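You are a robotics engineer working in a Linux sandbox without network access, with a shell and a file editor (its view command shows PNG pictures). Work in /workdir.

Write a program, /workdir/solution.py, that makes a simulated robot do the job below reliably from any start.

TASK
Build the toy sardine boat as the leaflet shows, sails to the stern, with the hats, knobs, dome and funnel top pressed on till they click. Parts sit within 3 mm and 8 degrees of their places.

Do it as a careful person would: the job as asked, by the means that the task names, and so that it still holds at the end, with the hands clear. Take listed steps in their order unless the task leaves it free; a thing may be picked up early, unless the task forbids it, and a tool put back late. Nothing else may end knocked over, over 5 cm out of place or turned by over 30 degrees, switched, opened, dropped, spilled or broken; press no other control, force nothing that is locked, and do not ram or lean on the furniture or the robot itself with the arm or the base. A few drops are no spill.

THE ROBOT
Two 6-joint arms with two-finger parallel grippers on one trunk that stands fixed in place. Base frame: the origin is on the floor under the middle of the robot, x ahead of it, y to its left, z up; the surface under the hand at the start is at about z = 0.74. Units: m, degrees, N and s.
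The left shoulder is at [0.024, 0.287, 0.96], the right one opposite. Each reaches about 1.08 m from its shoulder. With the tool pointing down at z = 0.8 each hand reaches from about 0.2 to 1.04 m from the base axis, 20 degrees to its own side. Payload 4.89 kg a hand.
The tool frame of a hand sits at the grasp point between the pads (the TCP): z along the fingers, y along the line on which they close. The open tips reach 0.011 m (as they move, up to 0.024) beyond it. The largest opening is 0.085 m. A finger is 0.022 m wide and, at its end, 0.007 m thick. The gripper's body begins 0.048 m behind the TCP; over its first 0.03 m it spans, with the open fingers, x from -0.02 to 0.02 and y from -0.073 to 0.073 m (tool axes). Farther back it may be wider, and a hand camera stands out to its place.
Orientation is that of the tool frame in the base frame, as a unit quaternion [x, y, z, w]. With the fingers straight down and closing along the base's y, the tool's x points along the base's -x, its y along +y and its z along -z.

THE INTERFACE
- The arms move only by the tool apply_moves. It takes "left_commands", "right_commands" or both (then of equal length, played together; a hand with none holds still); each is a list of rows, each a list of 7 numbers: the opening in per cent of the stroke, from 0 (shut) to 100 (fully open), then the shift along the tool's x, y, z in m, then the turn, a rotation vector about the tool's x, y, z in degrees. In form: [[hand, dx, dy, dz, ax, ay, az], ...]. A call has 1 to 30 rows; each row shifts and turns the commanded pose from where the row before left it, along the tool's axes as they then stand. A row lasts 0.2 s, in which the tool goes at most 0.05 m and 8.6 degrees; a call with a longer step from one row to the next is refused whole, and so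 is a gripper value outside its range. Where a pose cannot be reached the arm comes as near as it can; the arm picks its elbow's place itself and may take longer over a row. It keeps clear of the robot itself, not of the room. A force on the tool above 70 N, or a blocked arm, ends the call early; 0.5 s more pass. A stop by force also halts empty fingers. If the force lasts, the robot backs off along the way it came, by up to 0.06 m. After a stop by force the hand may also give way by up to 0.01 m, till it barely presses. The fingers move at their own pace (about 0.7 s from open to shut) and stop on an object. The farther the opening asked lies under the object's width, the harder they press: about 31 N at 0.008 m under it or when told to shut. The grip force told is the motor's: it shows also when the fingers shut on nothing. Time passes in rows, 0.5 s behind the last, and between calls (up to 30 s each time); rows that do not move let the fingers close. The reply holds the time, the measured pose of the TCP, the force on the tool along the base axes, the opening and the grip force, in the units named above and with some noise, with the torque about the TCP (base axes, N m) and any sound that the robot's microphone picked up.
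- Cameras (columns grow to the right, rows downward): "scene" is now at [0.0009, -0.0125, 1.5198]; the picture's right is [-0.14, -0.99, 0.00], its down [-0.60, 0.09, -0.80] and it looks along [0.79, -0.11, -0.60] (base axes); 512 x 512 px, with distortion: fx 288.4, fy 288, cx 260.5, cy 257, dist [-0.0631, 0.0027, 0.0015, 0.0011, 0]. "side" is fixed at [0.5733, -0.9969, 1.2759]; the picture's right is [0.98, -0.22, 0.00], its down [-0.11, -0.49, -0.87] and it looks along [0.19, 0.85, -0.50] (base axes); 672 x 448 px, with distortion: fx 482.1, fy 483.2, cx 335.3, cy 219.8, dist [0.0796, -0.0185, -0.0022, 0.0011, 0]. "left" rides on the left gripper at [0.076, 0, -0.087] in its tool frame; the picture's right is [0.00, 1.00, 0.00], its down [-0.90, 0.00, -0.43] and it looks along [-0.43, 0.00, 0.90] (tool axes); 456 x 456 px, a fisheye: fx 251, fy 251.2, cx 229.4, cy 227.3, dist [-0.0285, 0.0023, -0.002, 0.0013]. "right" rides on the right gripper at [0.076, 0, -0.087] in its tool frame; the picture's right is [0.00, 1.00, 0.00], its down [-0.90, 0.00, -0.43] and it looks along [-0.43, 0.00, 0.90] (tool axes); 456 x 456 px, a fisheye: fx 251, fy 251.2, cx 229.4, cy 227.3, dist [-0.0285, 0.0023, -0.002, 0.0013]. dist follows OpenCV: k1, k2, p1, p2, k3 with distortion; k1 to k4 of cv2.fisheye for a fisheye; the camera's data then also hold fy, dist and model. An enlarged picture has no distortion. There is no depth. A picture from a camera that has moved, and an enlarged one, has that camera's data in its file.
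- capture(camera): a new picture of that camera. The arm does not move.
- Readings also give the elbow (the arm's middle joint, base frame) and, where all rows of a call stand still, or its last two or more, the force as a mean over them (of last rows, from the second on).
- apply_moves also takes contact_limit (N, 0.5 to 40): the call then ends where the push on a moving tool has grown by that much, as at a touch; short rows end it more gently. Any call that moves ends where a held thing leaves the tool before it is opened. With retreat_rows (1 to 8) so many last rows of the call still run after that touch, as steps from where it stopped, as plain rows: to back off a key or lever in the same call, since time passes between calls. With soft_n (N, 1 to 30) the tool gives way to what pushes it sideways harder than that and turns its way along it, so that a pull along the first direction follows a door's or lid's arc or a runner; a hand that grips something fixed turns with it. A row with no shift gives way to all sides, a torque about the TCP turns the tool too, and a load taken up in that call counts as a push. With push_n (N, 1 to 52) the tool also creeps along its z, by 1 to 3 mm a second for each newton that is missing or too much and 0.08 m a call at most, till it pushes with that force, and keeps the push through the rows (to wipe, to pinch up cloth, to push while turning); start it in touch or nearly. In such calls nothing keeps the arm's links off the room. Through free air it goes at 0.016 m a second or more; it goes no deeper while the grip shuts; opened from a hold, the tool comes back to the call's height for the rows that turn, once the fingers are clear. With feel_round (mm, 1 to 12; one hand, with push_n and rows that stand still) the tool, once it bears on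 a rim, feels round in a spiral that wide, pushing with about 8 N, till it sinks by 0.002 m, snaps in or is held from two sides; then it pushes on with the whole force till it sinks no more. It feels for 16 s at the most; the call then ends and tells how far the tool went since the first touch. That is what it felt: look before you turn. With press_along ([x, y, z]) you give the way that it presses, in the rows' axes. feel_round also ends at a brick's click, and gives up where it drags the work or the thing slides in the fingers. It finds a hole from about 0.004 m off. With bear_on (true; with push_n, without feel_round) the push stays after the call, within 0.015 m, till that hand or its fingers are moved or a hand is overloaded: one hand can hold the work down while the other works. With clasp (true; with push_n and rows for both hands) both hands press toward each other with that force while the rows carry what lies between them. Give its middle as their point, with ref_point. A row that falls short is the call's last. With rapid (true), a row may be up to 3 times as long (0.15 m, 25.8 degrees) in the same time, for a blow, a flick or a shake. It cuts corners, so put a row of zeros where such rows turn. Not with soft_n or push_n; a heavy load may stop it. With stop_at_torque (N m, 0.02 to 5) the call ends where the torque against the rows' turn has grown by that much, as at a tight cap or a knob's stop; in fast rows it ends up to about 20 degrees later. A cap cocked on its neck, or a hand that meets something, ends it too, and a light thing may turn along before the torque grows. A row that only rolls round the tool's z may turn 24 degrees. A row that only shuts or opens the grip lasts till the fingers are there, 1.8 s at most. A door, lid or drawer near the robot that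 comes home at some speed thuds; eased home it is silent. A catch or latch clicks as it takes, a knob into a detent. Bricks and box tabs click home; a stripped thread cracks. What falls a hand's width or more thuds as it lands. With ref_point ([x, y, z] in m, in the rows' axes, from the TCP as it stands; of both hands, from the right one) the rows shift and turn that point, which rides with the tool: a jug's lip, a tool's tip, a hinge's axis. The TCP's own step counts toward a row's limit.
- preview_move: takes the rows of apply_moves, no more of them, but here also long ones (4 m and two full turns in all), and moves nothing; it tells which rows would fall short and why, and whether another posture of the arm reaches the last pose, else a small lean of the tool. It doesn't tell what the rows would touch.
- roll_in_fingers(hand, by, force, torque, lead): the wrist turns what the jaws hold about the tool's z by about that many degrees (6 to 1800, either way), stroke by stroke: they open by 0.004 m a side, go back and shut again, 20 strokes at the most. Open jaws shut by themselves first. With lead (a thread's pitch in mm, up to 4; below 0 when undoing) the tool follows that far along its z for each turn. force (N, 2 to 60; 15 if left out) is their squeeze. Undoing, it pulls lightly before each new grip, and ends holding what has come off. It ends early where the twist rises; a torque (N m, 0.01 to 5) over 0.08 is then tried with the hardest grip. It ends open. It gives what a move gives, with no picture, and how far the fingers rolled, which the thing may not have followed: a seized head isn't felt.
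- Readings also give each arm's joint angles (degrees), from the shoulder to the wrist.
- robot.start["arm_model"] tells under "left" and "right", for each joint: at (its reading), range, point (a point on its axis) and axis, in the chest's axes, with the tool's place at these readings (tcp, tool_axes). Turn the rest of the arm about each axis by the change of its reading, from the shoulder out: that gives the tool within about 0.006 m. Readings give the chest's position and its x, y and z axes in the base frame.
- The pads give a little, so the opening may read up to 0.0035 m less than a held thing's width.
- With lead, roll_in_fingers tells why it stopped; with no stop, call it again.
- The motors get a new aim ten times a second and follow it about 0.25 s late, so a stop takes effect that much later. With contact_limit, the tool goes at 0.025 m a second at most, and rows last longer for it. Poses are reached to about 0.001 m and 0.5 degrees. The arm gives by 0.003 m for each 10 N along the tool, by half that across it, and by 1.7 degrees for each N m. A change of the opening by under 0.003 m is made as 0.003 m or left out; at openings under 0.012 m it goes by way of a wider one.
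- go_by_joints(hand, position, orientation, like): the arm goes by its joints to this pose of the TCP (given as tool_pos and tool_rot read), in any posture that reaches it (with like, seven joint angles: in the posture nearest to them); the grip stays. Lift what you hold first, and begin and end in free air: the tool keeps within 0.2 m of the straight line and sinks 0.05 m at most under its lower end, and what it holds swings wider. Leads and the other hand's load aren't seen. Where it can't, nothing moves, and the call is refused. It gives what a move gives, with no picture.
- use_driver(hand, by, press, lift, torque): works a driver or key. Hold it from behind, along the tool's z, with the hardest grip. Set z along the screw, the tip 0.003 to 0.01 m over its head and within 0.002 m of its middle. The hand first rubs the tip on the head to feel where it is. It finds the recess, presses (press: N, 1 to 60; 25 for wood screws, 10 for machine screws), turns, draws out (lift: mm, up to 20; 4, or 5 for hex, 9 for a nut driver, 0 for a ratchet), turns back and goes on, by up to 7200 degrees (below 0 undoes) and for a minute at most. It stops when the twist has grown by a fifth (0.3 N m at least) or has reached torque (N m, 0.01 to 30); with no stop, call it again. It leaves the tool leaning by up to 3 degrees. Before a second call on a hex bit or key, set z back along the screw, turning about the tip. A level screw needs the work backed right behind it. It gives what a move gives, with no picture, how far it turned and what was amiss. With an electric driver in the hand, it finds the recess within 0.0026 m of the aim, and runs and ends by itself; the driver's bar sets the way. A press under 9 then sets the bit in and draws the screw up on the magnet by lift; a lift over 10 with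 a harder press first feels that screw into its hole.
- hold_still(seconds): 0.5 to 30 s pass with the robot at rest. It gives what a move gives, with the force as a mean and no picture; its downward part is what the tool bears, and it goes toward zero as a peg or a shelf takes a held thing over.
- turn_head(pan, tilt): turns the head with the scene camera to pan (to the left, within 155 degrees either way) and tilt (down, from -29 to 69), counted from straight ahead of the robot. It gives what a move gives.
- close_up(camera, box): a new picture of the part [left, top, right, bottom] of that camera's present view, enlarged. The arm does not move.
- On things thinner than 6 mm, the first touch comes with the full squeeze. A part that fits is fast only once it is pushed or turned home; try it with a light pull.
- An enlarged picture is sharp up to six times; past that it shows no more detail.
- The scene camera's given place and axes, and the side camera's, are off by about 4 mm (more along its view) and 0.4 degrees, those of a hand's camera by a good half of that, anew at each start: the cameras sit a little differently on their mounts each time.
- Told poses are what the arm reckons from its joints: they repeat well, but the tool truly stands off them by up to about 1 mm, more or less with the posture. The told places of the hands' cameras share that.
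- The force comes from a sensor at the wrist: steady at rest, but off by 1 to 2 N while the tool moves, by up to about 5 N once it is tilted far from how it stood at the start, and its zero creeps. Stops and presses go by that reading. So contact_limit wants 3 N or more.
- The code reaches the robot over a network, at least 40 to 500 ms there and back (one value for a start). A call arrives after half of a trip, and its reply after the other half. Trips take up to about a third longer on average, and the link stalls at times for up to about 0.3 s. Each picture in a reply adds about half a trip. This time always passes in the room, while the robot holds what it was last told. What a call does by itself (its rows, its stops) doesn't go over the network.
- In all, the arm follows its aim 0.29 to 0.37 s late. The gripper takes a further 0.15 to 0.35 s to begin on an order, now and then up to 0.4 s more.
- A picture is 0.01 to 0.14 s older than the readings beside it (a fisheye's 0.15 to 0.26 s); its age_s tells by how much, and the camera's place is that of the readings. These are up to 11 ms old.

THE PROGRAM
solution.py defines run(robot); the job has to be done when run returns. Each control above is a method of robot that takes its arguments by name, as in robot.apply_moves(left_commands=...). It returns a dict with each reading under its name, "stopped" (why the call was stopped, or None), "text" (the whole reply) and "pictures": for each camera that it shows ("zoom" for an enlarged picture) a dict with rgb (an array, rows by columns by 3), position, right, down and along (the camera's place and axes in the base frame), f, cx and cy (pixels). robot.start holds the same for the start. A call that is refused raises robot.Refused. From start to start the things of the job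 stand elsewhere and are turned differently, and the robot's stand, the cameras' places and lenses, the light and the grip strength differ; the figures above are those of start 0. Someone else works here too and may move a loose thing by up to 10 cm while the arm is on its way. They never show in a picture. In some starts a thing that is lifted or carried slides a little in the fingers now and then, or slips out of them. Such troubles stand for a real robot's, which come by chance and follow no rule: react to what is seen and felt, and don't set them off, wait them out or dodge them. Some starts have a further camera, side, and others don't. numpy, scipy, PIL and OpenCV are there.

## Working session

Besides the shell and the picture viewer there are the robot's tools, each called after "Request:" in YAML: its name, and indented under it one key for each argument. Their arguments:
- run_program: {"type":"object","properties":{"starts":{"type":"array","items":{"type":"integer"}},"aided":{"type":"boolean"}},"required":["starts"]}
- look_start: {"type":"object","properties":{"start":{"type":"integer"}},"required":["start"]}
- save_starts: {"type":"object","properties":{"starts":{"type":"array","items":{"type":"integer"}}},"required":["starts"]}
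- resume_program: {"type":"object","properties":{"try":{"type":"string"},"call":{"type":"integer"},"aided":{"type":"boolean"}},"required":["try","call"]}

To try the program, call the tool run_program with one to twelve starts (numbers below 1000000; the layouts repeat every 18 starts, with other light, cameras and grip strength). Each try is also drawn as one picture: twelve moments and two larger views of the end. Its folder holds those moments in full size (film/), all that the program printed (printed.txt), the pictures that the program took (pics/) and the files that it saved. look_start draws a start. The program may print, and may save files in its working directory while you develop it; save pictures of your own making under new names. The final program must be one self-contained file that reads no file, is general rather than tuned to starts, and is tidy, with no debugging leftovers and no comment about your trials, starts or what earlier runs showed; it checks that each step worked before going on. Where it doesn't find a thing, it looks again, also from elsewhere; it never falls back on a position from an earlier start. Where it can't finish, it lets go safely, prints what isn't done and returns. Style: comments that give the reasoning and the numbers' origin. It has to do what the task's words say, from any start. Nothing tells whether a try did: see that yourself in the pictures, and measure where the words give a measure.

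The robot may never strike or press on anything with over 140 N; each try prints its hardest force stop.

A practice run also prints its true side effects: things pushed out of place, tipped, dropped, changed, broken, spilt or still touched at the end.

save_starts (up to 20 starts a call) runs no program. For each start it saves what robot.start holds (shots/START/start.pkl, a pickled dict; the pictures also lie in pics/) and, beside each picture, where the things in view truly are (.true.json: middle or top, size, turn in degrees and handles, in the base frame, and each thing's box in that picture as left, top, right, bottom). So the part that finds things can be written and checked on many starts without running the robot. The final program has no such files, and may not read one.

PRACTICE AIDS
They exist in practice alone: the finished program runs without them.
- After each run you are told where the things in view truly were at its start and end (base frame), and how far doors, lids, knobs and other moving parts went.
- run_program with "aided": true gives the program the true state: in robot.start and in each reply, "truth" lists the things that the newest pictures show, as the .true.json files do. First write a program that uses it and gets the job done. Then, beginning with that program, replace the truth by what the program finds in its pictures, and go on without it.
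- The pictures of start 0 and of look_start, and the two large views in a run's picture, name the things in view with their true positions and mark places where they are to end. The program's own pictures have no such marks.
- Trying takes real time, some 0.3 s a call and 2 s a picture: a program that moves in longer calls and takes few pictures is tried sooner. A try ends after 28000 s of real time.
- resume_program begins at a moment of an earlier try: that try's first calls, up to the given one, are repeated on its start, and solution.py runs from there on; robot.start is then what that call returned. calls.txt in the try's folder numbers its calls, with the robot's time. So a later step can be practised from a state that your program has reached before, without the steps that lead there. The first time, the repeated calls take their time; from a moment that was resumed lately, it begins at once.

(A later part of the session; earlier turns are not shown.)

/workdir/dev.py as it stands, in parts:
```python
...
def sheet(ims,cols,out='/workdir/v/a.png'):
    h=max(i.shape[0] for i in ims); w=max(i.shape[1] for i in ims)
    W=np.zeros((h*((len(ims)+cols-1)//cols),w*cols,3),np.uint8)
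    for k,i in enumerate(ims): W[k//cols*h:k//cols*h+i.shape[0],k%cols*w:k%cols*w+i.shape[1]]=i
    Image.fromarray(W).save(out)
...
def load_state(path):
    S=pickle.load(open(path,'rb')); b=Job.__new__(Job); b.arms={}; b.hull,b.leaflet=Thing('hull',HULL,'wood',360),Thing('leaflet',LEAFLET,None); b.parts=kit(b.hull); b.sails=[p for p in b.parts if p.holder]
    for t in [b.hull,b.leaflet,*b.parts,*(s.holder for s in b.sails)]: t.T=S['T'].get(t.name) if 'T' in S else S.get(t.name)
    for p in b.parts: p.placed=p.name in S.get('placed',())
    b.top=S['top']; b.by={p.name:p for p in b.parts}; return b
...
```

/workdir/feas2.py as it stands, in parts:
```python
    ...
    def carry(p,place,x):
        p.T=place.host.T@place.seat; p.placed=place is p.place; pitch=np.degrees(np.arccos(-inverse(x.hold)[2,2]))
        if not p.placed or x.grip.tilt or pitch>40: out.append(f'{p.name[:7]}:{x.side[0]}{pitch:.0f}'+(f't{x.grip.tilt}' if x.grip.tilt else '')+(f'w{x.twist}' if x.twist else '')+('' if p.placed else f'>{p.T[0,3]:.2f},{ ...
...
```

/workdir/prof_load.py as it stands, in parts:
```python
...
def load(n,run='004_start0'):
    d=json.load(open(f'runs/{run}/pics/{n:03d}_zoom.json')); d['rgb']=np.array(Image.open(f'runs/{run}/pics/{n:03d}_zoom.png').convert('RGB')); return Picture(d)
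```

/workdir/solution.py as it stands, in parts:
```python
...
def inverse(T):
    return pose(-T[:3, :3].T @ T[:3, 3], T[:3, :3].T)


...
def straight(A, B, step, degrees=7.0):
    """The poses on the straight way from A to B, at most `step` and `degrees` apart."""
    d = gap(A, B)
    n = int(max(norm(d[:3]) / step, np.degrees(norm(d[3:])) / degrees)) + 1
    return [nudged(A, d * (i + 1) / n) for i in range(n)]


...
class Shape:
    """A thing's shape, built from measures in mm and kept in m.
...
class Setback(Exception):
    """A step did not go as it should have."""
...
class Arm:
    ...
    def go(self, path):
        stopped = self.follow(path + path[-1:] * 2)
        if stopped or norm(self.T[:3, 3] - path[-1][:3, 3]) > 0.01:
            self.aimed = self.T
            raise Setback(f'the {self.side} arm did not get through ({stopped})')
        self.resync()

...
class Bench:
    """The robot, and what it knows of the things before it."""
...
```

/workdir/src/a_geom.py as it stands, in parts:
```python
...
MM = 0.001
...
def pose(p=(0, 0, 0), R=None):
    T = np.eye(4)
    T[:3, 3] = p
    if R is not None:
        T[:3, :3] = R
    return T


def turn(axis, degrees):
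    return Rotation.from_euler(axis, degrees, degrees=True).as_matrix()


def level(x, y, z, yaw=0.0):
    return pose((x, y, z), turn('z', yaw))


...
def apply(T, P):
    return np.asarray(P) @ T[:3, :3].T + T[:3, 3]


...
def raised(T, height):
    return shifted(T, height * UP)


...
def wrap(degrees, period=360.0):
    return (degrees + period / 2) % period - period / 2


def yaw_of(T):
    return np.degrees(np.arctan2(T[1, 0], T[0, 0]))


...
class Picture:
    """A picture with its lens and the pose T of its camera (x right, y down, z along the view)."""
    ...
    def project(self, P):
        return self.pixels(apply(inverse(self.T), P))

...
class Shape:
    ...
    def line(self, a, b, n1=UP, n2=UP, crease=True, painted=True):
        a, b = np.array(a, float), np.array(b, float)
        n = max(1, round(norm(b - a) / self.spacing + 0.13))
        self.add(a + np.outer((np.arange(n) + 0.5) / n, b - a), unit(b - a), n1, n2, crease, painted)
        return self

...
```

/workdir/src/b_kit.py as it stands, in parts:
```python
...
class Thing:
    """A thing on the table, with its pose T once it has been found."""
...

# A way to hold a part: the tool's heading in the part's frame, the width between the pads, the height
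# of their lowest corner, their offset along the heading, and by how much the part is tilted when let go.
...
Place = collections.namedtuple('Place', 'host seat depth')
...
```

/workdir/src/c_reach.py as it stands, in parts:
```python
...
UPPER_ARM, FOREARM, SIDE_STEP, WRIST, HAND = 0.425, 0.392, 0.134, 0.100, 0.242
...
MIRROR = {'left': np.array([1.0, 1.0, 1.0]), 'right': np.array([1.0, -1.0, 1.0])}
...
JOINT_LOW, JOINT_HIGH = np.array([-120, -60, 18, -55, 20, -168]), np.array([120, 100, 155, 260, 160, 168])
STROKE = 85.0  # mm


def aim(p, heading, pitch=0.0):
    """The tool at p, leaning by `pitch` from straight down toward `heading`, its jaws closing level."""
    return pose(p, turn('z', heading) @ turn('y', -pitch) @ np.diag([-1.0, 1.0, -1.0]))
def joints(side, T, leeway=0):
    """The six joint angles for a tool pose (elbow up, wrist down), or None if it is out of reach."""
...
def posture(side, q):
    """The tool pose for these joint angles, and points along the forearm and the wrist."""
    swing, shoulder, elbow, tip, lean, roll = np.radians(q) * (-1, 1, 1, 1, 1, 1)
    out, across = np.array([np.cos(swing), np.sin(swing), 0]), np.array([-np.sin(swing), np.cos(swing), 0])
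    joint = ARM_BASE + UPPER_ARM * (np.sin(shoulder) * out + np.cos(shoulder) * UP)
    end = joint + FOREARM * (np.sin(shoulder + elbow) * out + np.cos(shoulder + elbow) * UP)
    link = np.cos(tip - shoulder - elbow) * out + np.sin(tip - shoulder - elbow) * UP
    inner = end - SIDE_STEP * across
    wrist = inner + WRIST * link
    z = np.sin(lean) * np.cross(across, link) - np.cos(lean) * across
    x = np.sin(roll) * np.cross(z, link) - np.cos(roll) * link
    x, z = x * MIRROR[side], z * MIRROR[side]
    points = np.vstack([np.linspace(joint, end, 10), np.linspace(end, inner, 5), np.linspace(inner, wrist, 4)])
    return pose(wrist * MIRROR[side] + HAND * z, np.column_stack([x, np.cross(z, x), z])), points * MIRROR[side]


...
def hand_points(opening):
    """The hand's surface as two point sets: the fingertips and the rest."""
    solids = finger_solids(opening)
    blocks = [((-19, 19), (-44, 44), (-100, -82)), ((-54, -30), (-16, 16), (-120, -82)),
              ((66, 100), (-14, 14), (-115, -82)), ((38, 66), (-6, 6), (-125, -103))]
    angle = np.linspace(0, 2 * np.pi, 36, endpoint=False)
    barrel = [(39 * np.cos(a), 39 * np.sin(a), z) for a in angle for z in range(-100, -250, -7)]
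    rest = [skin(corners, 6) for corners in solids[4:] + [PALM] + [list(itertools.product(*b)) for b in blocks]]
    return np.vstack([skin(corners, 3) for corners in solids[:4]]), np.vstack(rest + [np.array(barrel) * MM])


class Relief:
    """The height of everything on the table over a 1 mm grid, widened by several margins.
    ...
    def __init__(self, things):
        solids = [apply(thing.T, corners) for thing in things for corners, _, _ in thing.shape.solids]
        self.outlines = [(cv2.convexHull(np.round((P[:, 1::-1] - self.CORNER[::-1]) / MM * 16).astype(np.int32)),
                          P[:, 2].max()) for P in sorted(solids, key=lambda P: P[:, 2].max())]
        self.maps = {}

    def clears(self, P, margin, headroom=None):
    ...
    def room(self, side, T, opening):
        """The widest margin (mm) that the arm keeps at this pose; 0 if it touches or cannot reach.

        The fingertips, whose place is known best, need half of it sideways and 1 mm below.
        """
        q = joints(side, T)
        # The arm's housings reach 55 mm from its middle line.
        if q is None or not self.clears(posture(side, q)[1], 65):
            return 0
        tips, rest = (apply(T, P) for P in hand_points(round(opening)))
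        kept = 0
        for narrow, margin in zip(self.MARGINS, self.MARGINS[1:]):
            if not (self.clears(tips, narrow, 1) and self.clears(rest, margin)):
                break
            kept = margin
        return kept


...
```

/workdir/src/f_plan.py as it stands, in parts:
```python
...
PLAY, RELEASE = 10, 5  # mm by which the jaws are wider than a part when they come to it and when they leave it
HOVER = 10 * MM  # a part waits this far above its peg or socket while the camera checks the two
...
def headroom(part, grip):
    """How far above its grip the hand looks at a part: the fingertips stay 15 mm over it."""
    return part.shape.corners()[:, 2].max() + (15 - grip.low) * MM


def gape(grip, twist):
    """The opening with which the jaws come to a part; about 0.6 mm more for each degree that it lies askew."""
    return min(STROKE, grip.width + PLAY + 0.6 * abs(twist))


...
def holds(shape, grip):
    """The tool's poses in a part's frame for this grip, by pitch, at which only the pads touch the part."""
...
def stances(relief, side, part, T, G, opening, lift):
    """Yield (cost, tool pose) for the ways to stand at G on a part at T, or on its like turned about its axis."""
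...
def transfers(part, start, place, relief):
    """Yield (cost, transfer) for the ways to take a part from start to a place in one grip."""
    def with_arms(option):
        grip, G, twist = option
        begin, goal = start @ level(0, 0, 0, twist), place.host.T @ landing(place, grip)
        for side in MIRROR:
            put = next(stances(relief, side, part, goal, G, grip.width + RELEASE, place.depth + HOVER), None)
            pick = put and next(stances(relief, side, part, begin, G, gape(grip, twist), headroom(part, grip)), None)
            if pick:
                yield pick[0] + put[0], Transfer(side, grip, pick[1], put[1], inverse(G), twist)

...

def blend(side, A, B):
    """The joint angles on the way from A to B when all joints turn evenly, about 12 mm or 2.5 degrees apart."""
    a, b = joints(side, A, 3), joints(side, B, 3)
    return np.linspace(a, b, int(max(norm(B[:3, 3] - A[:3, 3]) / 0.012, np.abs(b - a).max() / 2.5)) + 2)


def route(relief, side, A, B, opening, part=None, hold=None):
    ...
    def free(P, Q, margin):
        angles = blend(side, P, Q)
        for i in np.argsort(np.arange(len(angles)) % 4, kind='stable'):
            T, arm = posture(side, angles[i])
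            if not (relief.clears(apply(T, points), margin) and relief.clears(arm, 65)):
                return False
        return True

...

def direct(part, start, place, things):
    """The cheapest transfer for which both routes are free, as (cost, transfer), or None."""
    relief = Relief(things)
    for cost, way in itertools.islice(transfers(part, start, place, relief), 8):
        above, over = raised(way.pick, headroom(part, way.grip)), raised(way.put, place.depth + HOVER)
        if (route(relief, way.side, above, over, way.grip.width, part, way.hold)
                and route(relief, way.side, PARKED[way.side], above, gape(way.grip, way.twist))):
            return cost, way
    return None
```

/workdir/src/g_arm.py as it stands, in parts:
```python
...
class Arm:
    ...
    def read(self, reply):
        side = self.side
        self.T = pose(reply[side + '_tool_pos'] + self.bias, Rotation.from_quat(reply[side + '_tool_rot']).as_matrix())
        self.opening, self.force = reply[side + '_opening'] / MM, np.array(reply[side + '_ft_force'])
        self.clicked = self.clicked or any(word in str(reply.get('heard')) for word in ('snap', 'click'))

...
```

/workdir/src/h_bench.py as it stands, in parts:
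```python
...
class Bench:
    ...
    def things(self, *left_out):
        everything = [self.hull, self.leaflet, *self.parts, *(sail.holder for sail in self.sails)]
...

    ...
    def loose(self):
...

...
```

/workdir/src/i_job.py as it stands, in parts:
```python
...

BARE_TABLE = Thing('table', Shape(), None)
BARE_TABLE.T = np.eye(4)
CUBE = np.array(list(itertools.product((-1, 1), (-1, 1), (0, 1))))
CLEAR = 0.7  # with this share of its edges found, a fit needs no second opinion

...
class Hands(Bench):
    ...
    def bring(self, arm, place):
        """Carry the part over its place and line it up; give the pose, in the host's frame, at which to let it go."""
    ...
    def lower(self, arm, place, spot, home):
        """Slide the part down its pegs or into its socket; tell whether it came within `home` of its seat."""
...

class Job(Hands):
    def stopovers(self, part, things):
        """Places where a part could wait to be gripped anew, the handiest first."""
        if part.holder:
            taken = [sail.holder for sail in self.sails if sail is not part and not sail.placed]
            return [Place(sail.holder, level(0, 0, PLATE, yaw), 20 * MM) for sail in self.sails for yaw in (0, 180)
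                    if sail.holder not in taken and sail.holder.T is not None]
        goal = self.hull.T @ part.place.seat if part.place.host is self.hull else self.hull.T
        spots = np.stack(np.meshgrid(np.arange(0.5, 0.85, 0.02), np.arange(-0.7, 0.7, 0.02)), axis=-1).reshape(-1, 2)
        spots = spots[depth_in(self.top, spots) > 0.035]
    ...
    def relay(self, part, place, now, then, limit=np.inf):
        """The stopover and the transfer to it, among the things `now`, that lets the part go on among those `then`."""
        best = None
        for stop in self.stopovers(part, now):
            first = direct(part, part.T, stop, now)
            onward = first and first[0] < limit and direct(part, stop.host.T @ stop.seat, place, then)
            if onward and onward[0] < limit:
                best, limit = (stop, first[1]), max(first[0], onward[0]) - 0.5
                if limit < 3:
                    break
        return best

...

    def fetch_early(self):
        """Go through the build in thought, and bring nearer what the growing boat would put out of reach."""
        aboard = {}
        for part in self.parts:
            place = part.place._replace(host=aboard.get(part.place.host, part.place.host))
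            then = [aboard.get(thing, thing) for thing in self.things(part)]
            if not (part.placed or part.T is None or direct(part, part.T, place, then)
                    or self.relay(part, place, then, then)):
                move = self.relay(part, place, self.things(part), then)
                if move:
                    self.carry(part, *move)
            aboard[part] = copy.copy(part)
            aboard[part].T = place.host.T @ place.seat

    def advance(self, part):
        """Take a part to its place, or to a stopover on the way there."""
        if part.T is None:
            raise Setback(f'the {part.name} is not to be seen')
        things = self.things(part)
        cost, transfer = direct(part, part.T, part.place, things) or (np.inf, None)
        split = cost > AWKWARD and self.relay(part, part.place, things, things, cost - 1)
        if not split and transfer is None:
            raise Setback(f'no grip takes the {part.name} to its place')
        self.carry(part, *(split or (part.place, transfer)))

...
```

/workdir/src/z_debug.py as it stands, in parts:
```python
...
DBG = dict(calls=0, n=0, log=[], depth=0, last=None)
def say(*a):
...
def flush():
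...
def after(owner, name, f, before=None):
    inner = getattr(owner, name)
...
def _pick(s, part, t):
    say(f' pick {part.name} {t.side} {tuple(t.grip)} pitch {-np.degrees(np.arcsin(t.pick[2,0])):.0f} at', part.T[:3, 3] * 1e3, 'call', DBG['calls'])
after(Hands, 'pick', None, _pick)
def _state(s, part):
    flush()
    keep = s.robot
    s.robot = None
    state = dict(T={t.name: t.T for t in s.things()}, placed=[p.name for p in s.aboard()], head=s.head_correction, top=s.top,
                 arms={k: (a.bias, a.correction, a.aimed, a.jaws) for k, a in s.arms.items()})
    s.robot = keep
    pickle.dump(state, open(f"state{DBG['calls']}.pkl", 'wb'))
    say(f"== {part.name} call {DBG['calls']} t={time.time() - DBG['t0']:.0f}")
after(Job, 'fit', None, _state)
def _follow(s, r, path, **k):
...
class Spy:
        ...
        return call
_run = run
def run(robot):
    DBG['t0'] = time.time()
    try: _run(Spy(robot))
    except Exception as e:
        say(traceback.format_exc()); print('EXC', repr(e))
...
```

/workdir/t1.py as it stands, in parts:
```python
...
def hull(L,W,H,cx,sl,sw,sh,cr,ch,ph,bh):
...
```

View /workdir/v/a.png

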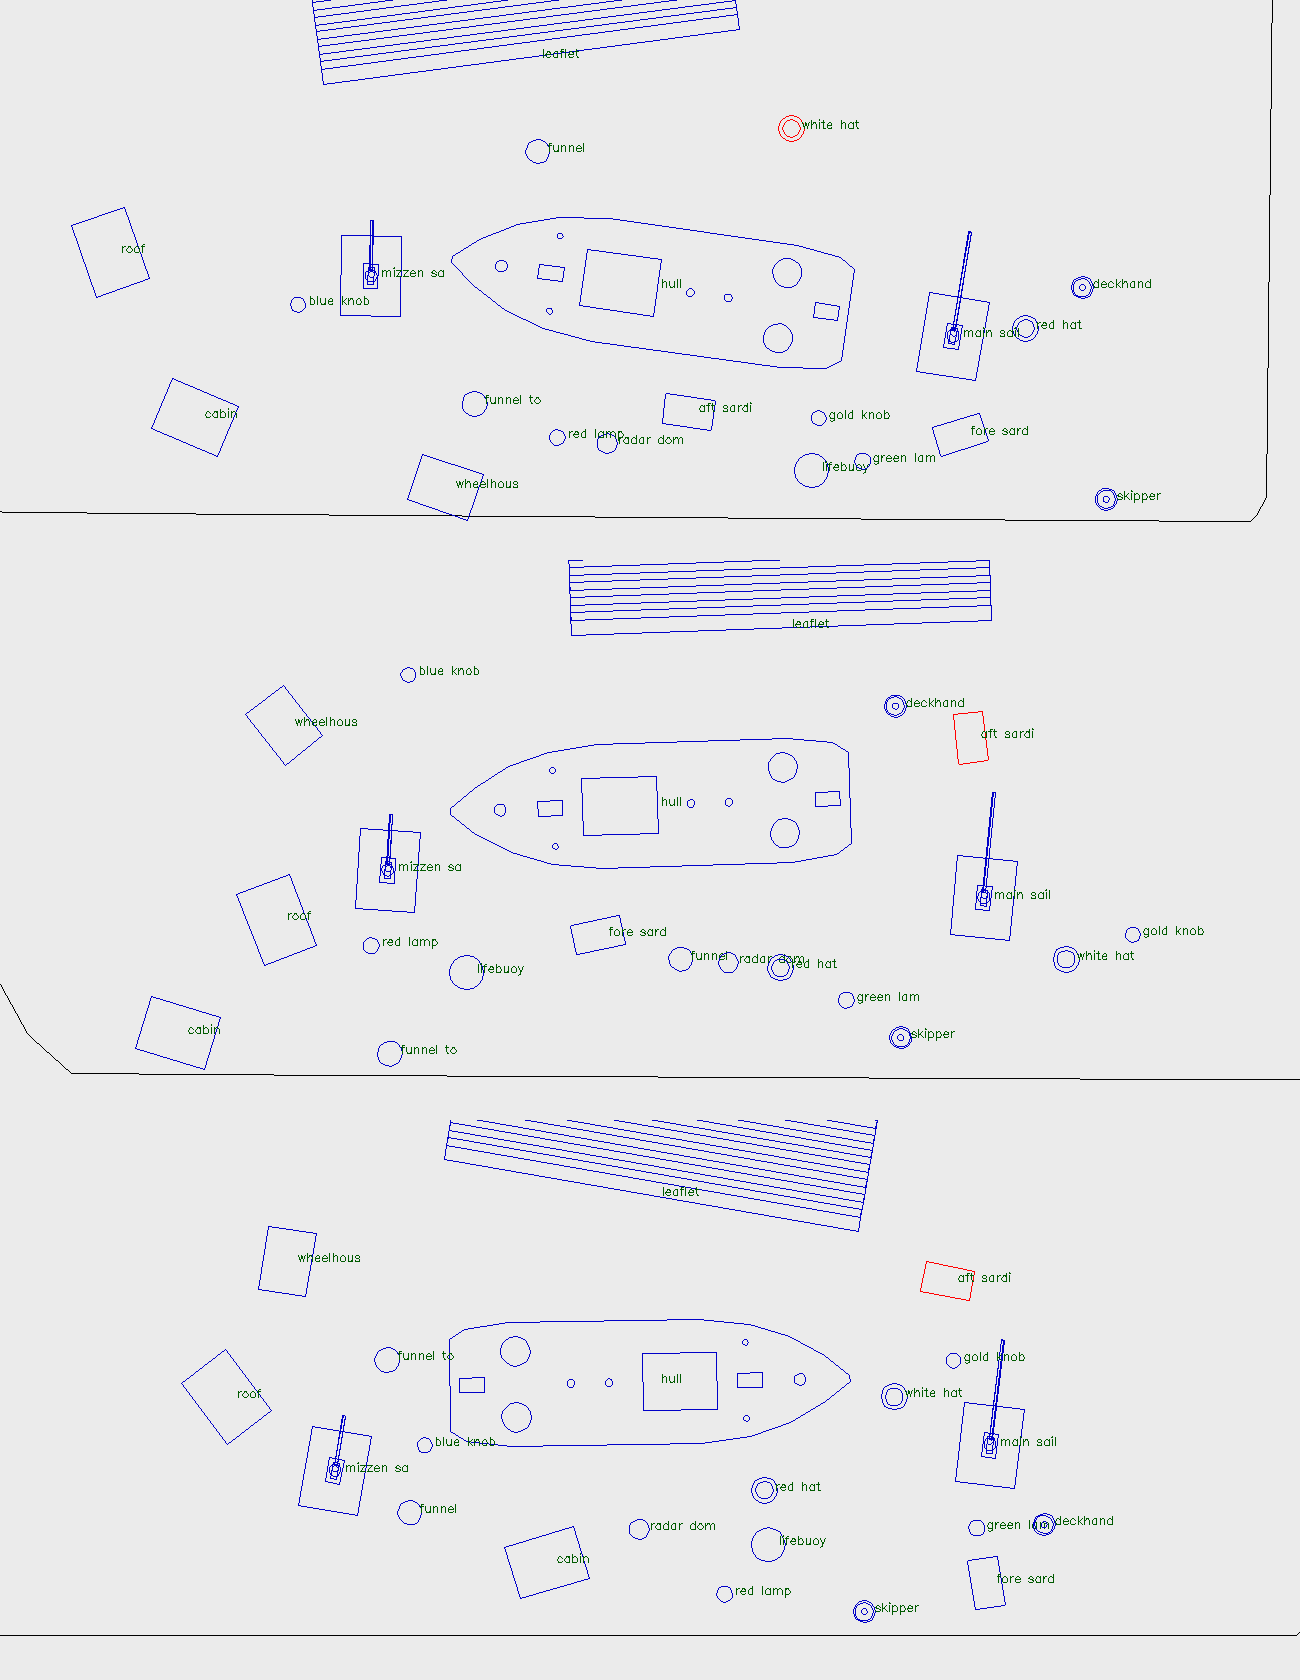

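```bash
cd /workdir && cat > t3.py <<'E'
exec(open('dev.py').read())
for s,name in ((0,'white hat'),(2,'aft sardine block'),(3,'aft sardine block')):
    b=load_state(f'v/lay{s}.pkl'); part=b.by[name]; print(s,part.T[:2,3],yaw_of(part.T),b.hull.T[:2,3],b.by['main sail'].T[:2,3])
    rel=Relief(b.things(part)); res=[]
    def depth(P,m,h):
        rel.clears(P,m); c=np.clip(np.round((P[:,:2]-rel.CORNER)/MM).astype(int),0,(1099,1999)); d=P[:,2]-rel.maps[m][c[:,0],c[:,1]]-h*MM; k=d.argmin(); return round(d[k]*1e3),P[k]
    for grip in part.grips[:1] if not part.period else part.grips[:4:2]:
        for pitch,G in holds(part.shape,grip).items():
            for yaw in range(0,360,15):
              if part.period and abs(wrap(yaw,180))>30: continue
              for side in MIRROR:
                T=part.T@level(0,0,0,yaw)@G; q=joints(side,T); q2=joints(side,raised(T,headroom(part,grip)))
                if q is None: continue
                arm=posture(side,q)[1]; m=next((m for m in range(65,10,-5) if rel.clears(arm,m)),0)
                tips,rest=(apply(T,P) for P in hand_points(round(gape(grip,0))))
                a,c=depth(tips,1,1),depth(rest,2,2)
                res.append((-(m+min(0,a[0])+min(0,c[0])),grip.heading,pitch,yaw,side,q2 is not None,'arm',m,depth(arm,65,65)[1],a[0],c[0],q.round()))
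    for r in sorted(res,key=lambda r:r[0])[:8]: print('  ',*r)
E
python3 t3.py
```

```text
0 [ 1.02 -0.25] -0.35753874819502635 [ 0.86 -0.11] [ 0.81 -0.41]
   -60 0 -25 150 right True arm 60 [ 0.81 -0.34  0.96] 2 34 [   6.   77.   27.  125.  105. -146.]
   -60 0 25 330 right True arm 60 [ 0.81 -0.34  0.96] 2 17 [  6.  77.  27. 125. 105.  34.]
   -55 0 -35 135 right True arm 55 [ 0.84 -0.23  0.93] 2 30 [   9.   81.   24.  127.  118. -131.]
   -50 0 -35 165 right True arm 50 [ 0.81 -0.35  0.91] 2 30 [   5.   72.   45.  150.  102. -163.]
   -50 0 35 315 right True arm 55 [ 0.84 -0.23  0.93] 2 -5 [  9.  81.  24. 127. 118.  49.]
   -45 0 -35 150 right True arm 45 [ 0.81 -0.22  0.92] 2 30 [   8.   75.   37.  141.  111. -147.]
   -45 0 35 345 right True arm 50 [ 0.81 -0.35  0.91] 2 -5 [  5.  72.  45. 150. 102.  17.]
   -45 0 -45 165 right True arm 45 [ 0.8  -0.21  0.89] 2 10 [   6.   73.   51.  166.  105. -164.]
2 [ 0.97 -0.09] 96.55796072257762 [0.91 0.23] [ 0.81 -0.1 ]
   18 90 15 210 right True arm 45 [ 0.82 -0.15  0.99] 10 -63 [ 10.  77.  22. 113.  83. -25.]
   32 90 -25 30 right True arm 55 [ 0.8  -0.17  0.96] 9 -87 [  9.  71.  41. 134.  79. 155.]
   32 90 25 210 right True arm 55 [ 0.8  -0.17  0.96] 9 -87 [  9.  71.  41. 134.  79. -25.]
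   37 90 -15 30 right True arm 45 [ 0.82 -0.15  0.99] 10 -82 [ 10.  77.  22. 113.  83. 155.]
   39 0 -25 150 right True arm 65 [ 0.84 -0.26  0.97] 10 -104 [  6.  76.  27. 117.  69. 122.]
   39 0 25 330 right True arm 65 [ 0.84 -0.26  0.97] 10 -104 [  6.  76.  27. 117.  69. -58.]
   46 90 -35 30 right True arm 65 [ 0.79 -0.32  0.92] 9 -111 [  8.  69.  51. 151.  74. 156.]
   46 90 35 210 right True arm 65 [ 0.79 -0.32  0.92] 9 -111 [  8.  69.  51. 151.  74. -24.]
3 [ 0.99 -0.27] 168.26463183085386 [0.89 0.03] [ 0.82 -0.31]
   -55 90 -15 345 right True arm 55 [ 0.86 -0.36  1.  ] 10 6 [ -3.  74.  27. 107.  76. 115.]
   -55 90 15 165 right True arm 55 [ 0.86 -0.36  1.  ] 10 6 [ -3.  74.  27. 107.  76. -65.]
   -55 90 -25 0 right True arm 55 [ 0.87 -0.37  0.99] 9 42 [ -6.  76.  24. 103.  65.  97.]
   -55 90 25 180 right True arm 55 [ 0.87 -0.37  0.99] 9 42 [ -6.  76.  24. 103.  65. -83.]
   -50 0 -45 345 right True arm 50 [ 0.77 -0.33  0.88] 10 34 [   7.   69.   57.  166.  113. -155.]
   -50 0 45 165 right True arm 50 [ 0.77 -0.33  0.88] 10 6 [  7.  69.  57. 166. 113.  25.]
   -45 0 -15 330 right True arm 45 [ 0.85 -0.37  0.99] 10 45 [   4.   75.   28.  113.  101. -136.]
   -45 0 15 150 right True arm 45 [ 0.85 -0.37  0.99] 10 45 [  4.  75.  28. 113. 101.  44.]
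```

```bash
cd /workdir && python3 - <<'E'
s=open('src/c_reach.py').read()
s=s.replace('''    points = np.vstack([np.linspace(joint, end, 10), np.linspace(end, inner, 5), np.linspace(inner, wrist, 4)])
    return pose(wrist * MIRROR[side] + HAND * z, np.column_stack([x, np.cross(z, x), z])), points * MIRROR[side]
''','''    # The housings stand out past the joints by up to 20 mm more than the links' radius.
    axis = np.vstack([np.linspace(joint, end, 20)[5:], np.linspace(end + 0.02 * across, inner, 9),
                      np.linspace(inner - 0.015 * link, wrist + 0.01 * link, 8)])
    T = pose(wrist * MIRROR[side] + HAND * z, np.column_stack([x, np.cross(z, x), z]))
    return T, (axis[:, None] * MIRROR[side] + BOWL).reshape(-1, 3)
''')
s=s.replace('"""The tool pose for these joint angles, and points along the forearm and the wrist."""','"""The tool pose for these joint angles, and points on the underside of the forearm and the wrist."""')
s=s.replace('''STROKE = 85.0  # mm
''','''STROKE = 85.0  # mm
# The lower half of a ball with the links' radius of 40 mm, as points about 15 mm apart.
BOWL = 40 * MM * np.array([turn('z', 360 * k / count) @ turn('y', dip) @ (1, 0, 0)
                           for dip, count in ((0, 16), (25, 14), (48, 11), (70, 6), (90, 1)) for k in range(count)])
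''')
s=s.replace('''        # The arm's housings reach 55 mm from its middle line.
        if q is None or not self.clears(posture(side, q)[1], 65):
            return 0
        tips, rest = (apply(T, P) for P in hand_points(round(opening)))
''','''        if q is None:
            return 0
        arm, (tips, rest) = posture(side, q)[1], (apply(T, P) for P in hand_points(round(opening)))
''')
s=s.replace("if not (self.clears(tips, narrow, 1) and self.clears(rest, margin)):","if not (self.clears(arm, max(margin, 8)) and self.clears(tips, narrow, 1) and self.clears(rest, margin)):")
open('src/c_reach.py','w').write(s)
s=open('src/f_plan.py').read()
s=s.replace("relief.clears(arm, 65)","relief.clears(arm, max(margin, 8))")
open('src/f_plan.py','w').write(s)
E
cat > t3.py <<'E'
exec(open('dev.py').read())
ims=[]
for s,cam in((0,'side'),(1,'side'),(1,'scene')):
    S=pickle.load(open(f'shots/{s}/start.pkl','rb')); pic=Picture(S['pictures'][cam]); im=cv2.resize(pic.rgb,None,fx=2,fy=2,interpolation=cv2.INTER_CUBIC)
    for side in MIRROR:
        T=pose(S[side+'_tool_pos'],Rotation.from_quat(S[side+'_tool_rot']).as_matrix()); P=posture(side,joints(side,T))[1].reshape(-1,len(BOWL),3); c=(P-BOWL)[:,0]
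        m=np.zeros(im.shape[:2],np.uint8); B=np.vstack([BOWL,-BOWL])
        for p in c: cv2.fillConvexPoly(m,cv2.convexHull((pic.project(p+B)*2+.5).astype(np.int32)),1)
        cv2.drawContours(im,cv2.findContours(m,cv2.RETR_LIST,1)[0],-1,(255,0,255),1)
    ims.append(im[:620,:1000])
sheet(ims,2)
E
python3 t3.py; (python3 feas2.py 0 2 > /tmp/f1 2>&1 & python3 feas2.py 3 7 > /tmp/f2 2>&1; wait); sort -n /tmp/f1 /tmp/f2
```

```text
0 |13| 25
2 |49| AFT SARDINE BLOCK 78
3 |45| aft sar:r25>0.68,0.04 deckhan:l45 90
7 |14| aft sar:r0>0.68,-0.04 fore sa:r0>0.68,-0.04 skipper:r45 main sa:r35>0.97,-0.15 main sa:l55 30
```

View /workdir/v/a.png

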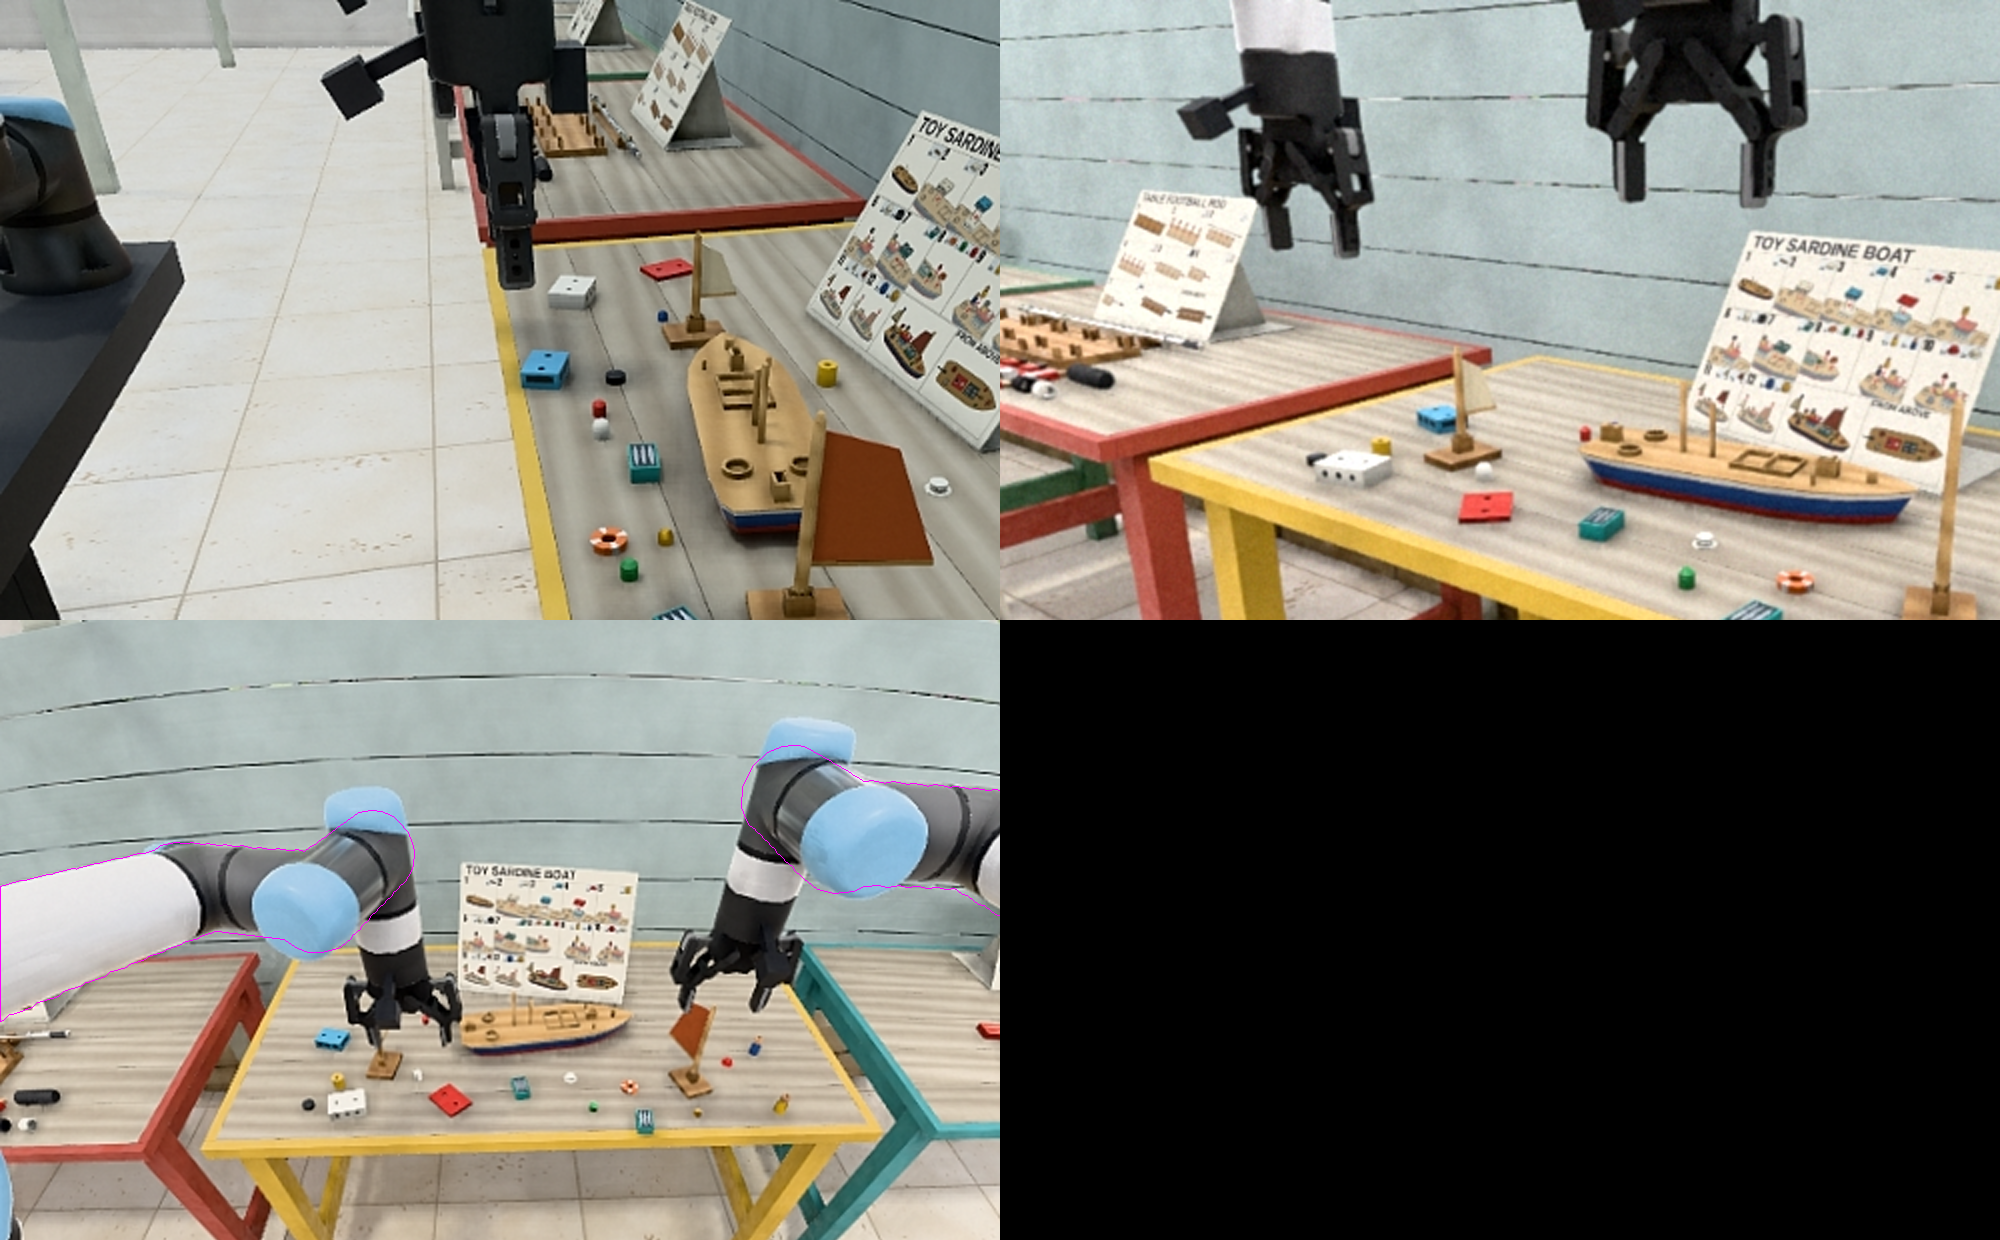

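```bash
cd /workdir && python3 - <<'E'
s=open('src/c_reach.py').read()
s=s.replace("range(-100, -250, -7)","range(-100, -300, -7)")
open('src/c_reach.py','w').write(s)
s=open('src/i_job.py').read()
a=s.index("    def fetch_early(self):"); b=s.index("    def advance(")
s=s[:a]+'''    def fetch(self, part, place, stand_ins):
        """Bring a part to where it can go on from among the stand-ins; first turn a sail away if that is in the way."""
        options = [(None, None)] + [(sail, stop) for sail in self.loose() if sail.holder and sail is not part
                                    and sail.T is not None for stop in self.stopovers(sail, [])]
        for sail, stop in options:
            turned = {sail: standing(sail, stop)} if sail else {}
            now = [turned.get(thing, thing) for thing in self.things(part)]
            aside = sail and direct(sail, sail.T, stop, self.things(sail))
            move = (aside or not sail) and self.relay(part, place, now, [stand_ins.get(t, t) for t in now])
            if move:
                if sail:
                    self.carry(sail, stop, aside[1])
                return self.carry(part, *move)

    def fetch_early(self):
        """Go through the build in thought, and fetch now what the growing boat would put out of reach."""
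        aboard = {}
        for part in self.parts:
            place = part.place._replace(host=aboard.get(part.place.host, part.place.host))
            then = [aboard.get(thing, thing) for thing in self.things(part)]
            if not (part.placed or part.T is None or direct(part, part.T, place, then)
                    or self.relay(part, place, then, then)):
                self.fetch(part, place, aboard)
            aboard[part] = standing(part, place)

'''+s[b:]
s=s.replace('''class Job(Hands):
''','''def standing(part, place):
    """A stand-in for the part as it will be at a place."""
    stand_in = copy.copy(part)
    stand_in.T = place.host.T @ place.seat
    return stand_in


class Job(Hands):
''')
open('src/i_job.py','w').write(s)
E
python3 feas2.py 2
```

```text
2 main sa:r0>0.81,-0.10 aft sar:r15w15>0.68,0.26 |122| 133
```

```bash
cd /workdir && python3 - <<'E'
s=open('src/c_reach.py').read()
s=s.replace("        self.maps = {}\n","        self.maps = {}\n")
open('src/c_reach.py','w').write(s)
s=open('src/f_plan.py').read()
s=s.replace('''def direct(part, start, place, things):''','''def direct(part, start, place, relief):''').replace("    relief = Relief(things)\n    for cost, way","    for cost, way")
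s=s.replace('''            put = next(stances(relief, side, part, goal, G, grip.width + RELEASE, place.depth + HOVER), None)
            pick = put and next(stances(relief, side, part, begin, G, gape(grip, twist), headroom(part, grip)), None)
            if pick:
''','''            pick = next(stances(relief, side, part, begin, G, gape(grip, twist), headroom(part, grip)), None)
            put = pick and next(stances(relief, side, part, goal, G, grip.width + RELEASE, place.depth + HOVER), None)
            if put:
''')
open('src/f_plan.py','w').write(s)
s=open('src/i_job.py').read()
s=s.replace('''        best = None
        for stop in self.stopovers(part, now):
            first = direct(part, part.T, stop, now)
''','''        stops, now, then, best = self.stopovers(part, now), Relief(now), Relief(then), None
        for stop in stops if within_reach(part, now) else ():
            first = direct(part, part.T, stop, now)
''')
s=s.replace("direct(sail, sail.T, stop, self.things(sail))","direct(sail, sail.T, stop, Relief(self.things(sail)))")
s=s.replace("direct(part, part.T, place, then)\n","direct(part, part.T, place, Relief(then))\n")
s=s.replace("direct(part, part.T, part.place, things) or","direct(part, part.T, part.place, Relief(things)) or")
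open('src/i_job.py','w').write(s)
s=open('src/f_plan.py').read()
s=s.replace('''def blend(''','''def within_reach(part, relief):
    """Whether any grip takes the part where it stands."""
    return any(any(transfers(part, part.T, Place(BARE_TABLE, part.T @ level(0, 0, 0, yaw), 0), relief))
               for yaw in ((0, -15, 15) if part.period == 180 else (0,)))


def blend(''',1)
open('src/f_plan.py','w').write(s)
s=open('src/i_job.py').read()
s=s.replace("BARE_TABLE = Thing('table', Shape(), None)\nBARE_TABLE.T = np.eye(4)\n","")
open('src/i_job.py','w').write(s)
s=open('src/b_kit.py').read()
s=s.replace("# A way to hold a part:","BARE_TABLE = Thing('table', Shape(), None)\nBARE_TABLE.T = np.eye(4)\n\n# A way to hold a part:")
open('src/b_kit.py','w').write(s)

s=open('src/z_debug.py').read()
s=s.replace("""after(Job, 'fit', None, _state)""","""after(Job, 'advance', None, _state)
_init = Setback.__init__
def _setback(s, *a):
    _init(s, *a); say('SETBACK', *a, 'call', DBG['calls']); flush()
Setback.__init__ = _setback
after(Arm, 'feel_round', None, lambda s: say('    feel_round'))""")
s=s.replace("""placed=[p.name for p in s.aboard()],""","""placed=[p.name for p in s.aboard()], holders=[p.holder.name for p in s.sails],""")
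s=s.replace("""say(f' pick {part.name} {t.side} {tuple(t.grip)} pitch {-np.degrees(np.arcsin(t.pick[2,0])):.0f} at'""","""say(f' pick {part.name} {t.side} {tuple(t.grip)[1:]} tw {t.twist} pitch {-np.degrees(np.arcsin(t.pick[2,0])):.0f} at'""")
s=s.replace("""_run = run
def run(robot):
    DBG['t0'] = time.time()
    try: _run(Spy(robot))
""","""def _resume(spy):
    import base64
    S = pickle.loads(base64.b64decode(STATE))
    spy.start = spy.hold_still(seconds=0.5)
    def load(s):
        by = {p.holder.name: p.holder for p in s.sails}
        for p, n in zip(s.sails, S.get('holders', by)): p.holder = by[n]
        for t in [s.hull, s.leaflet, *s.parts, *by.values()]: t.T = S['T'].get(t.name)
        for p in s.parts: p.placed = p.name in S['placed']
        s.head_correction, s.top = S['head'], S['top']
        for k, a in s.arms.items():
            a.bias, a.correction, a.aimed, a.jaws = S['arms'][k]; a.read(spy.start)
        def once(): del s.survey
        def once2(): del s.fetch_early
        s.survey, s.fetch_early = once, once2
    Bench.calibrate = load
STATE = None
_run = run
def run(robot):
    DBG['t0'] = time.time()
    try:
        spy = Spy(robot)
        if STATE: _resume(spy)
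        _run(spy)
""")
open('src/z_debug.py','w').write(s)
E
cat > mk.sh <<'E'
#!/bin/bash
# mk.sh [final | state.pkl [extra.py]]
cd /workdir
if [ "$1" = final ]; then cat src/[a-y]_*.py > solution.py; else cat src/[a-z]_*.py > solution.py
 for f in "$@"; do case $f in *.pkl) echo "STATE = '$(base64 -w0 $f)'" >> solution.py;; *.py) cat $f >> solution.py;; esac; done
fi
python3 -c "import ast;ast.parse(open('solution.py').read())" && wc -l solution.py
E
cat > x1.py <<'E'
# insertion with deliberate errors; the part is lifted out again after each
def _put(s, arm, place):
    spot = s.bring(arm, place); over = arm.aimed
    for dx, dy in ERRS[arm.part.name]:
        say('ERR', dx, dy)
        done, h, zero = s.lower(arm, place, pose((dx * MM, dy * MM, 0)) @ spot, 2 * MM)
        say('RESULT', done, round(h * 1e3, 1), 'zero', zero, 'at', (inverse(place.host.T @ spot) @ arm.T @ arm.hold)[:3, 3] * 1e3)
        arm.go(straight(arm.aimed, raised(arm.aimed, place.depth + HOVER - h), 5 * MM))
        spot = s.bring(arm, place)
    raise RuntimeError('done')
ERRS = {'aft sardine block': [(0, 0), (1.7, 0), (0, -1.7), (-3, 0), (2.5, 2.5)]}
Hands.put = _put
E
./mk.sh runs/017_start6/state136.pkl x1.py; python3 feas2.py 2 3
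```

```text
1843 solution.py
2 main sa:r0>0.81,-0.10 aft sar:r15w15>0.68,0.26 |33| 44
3 |40| aft sar:r25>0.68,0.04 deckhan:l45 82
```

Request:
resume_program:
  try: "017_start6"
  call: 136

```text
start 6: the program ran to its end; ended at 506 s after 101 calls; force stops 0; side effects: sb catch1 is still touched; picture: runs/018_start6/film.png
truly, at the start (base frame, m): boat hull middle [0.893, 0.074, 0.805], turned -91.0 degrees; boat cabin middle [0.711, 0.509, 0.752], turned -117.0 degrees; boat wheelhouse middle [1.052, 0.423, 0.751], turned -125.0 degrees; wheelhouse roof middle [0.707, 0.119, 0.744], turned 24.0 degrees; boat funnel middle [0.798, 0.53, 0.753], turned 31.0 degrees; red boat lamp middle [0.686, 0.244, 0.749], turned -136.0 degrees; green boat lamp middle [0.768, -0.066, 0.749], turned -114.0 degrees; boat lifebuoy middle [0.737, -0.015, 0.744], turned -110.0 degrees; sardine block middle [0.837, -0.257, 0.749], turned 91.0 degrees; sardine block middle [0.801, -0.192, 0.749], turned 79.0 degrees; toy skipper middle [0.717, -0.279, 0.764], turned 11.0 degrees; toy deckhand middle [0.801, 0.006, 0.764], turned 1.0 degrees; main sail middle [0.938, -0.354, 0.844], turned -157.0 degrees; mizzen sail middle [0.852, 0.354, 0.82], turned 167.0 degrees; funnel top middle [0.751, 0.217, 0.746], turned -112.0 degrees; radar dome middle [0.773, 0.429, 0.751], turned 34.0 degrees
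truly, at the end (base frame, m): boat hull middle [0.894, 0.063, 0.805], turned -92.0 degrees; boat cabin middle [0.895, 0.123, 0.794], turned -92.0 degrees; boat wheelhouse middle [0.895, 0.124, 0.817], turned -92.0 degrees; wheelhouse roof middle [0.896, 0.123, 0.832], turned -92.0 degrees; boat funnel middle [0.897, 0.142, 0.849], turned -8.0 degrees; red boat lamp middle [0.686, 0.244, 0.749], turned -136.0 degrees; green boat lamp middle [0.768, -0.066, 0.749], turned -114.0 degrees; boat lifebuoy middle [0.737, -0.015, 0.744], turned -110.0 degrees; sardine block middle [0.837, -0.257, 0.749], turned 91.0 degrees; sardine block middle [0.679, 0.062, 0.759], turned 180.0 degrees; toy skipper middle [0.717, -0.279, 0.764], turned 11.0 degrees; toy deckhand middle [0.801, 0.006, 0.764], turned 1.0 degrees; main sail middle [0.938, -0.354, 0.844], turned -157.0 degrees; mizzen sail middle [0.852, 0.354, 0.82], turned 167.0 degrees; funnel top middle [0.897, 0.142, 0.868], turned -131.0 degrees; radar dome middle [0.895, 0.104, 0.847], turned -46.0 degrees
Setback: the aft sardine block, as it is held, cannot be brought to its place.
EXC RuntimeError('done')
```

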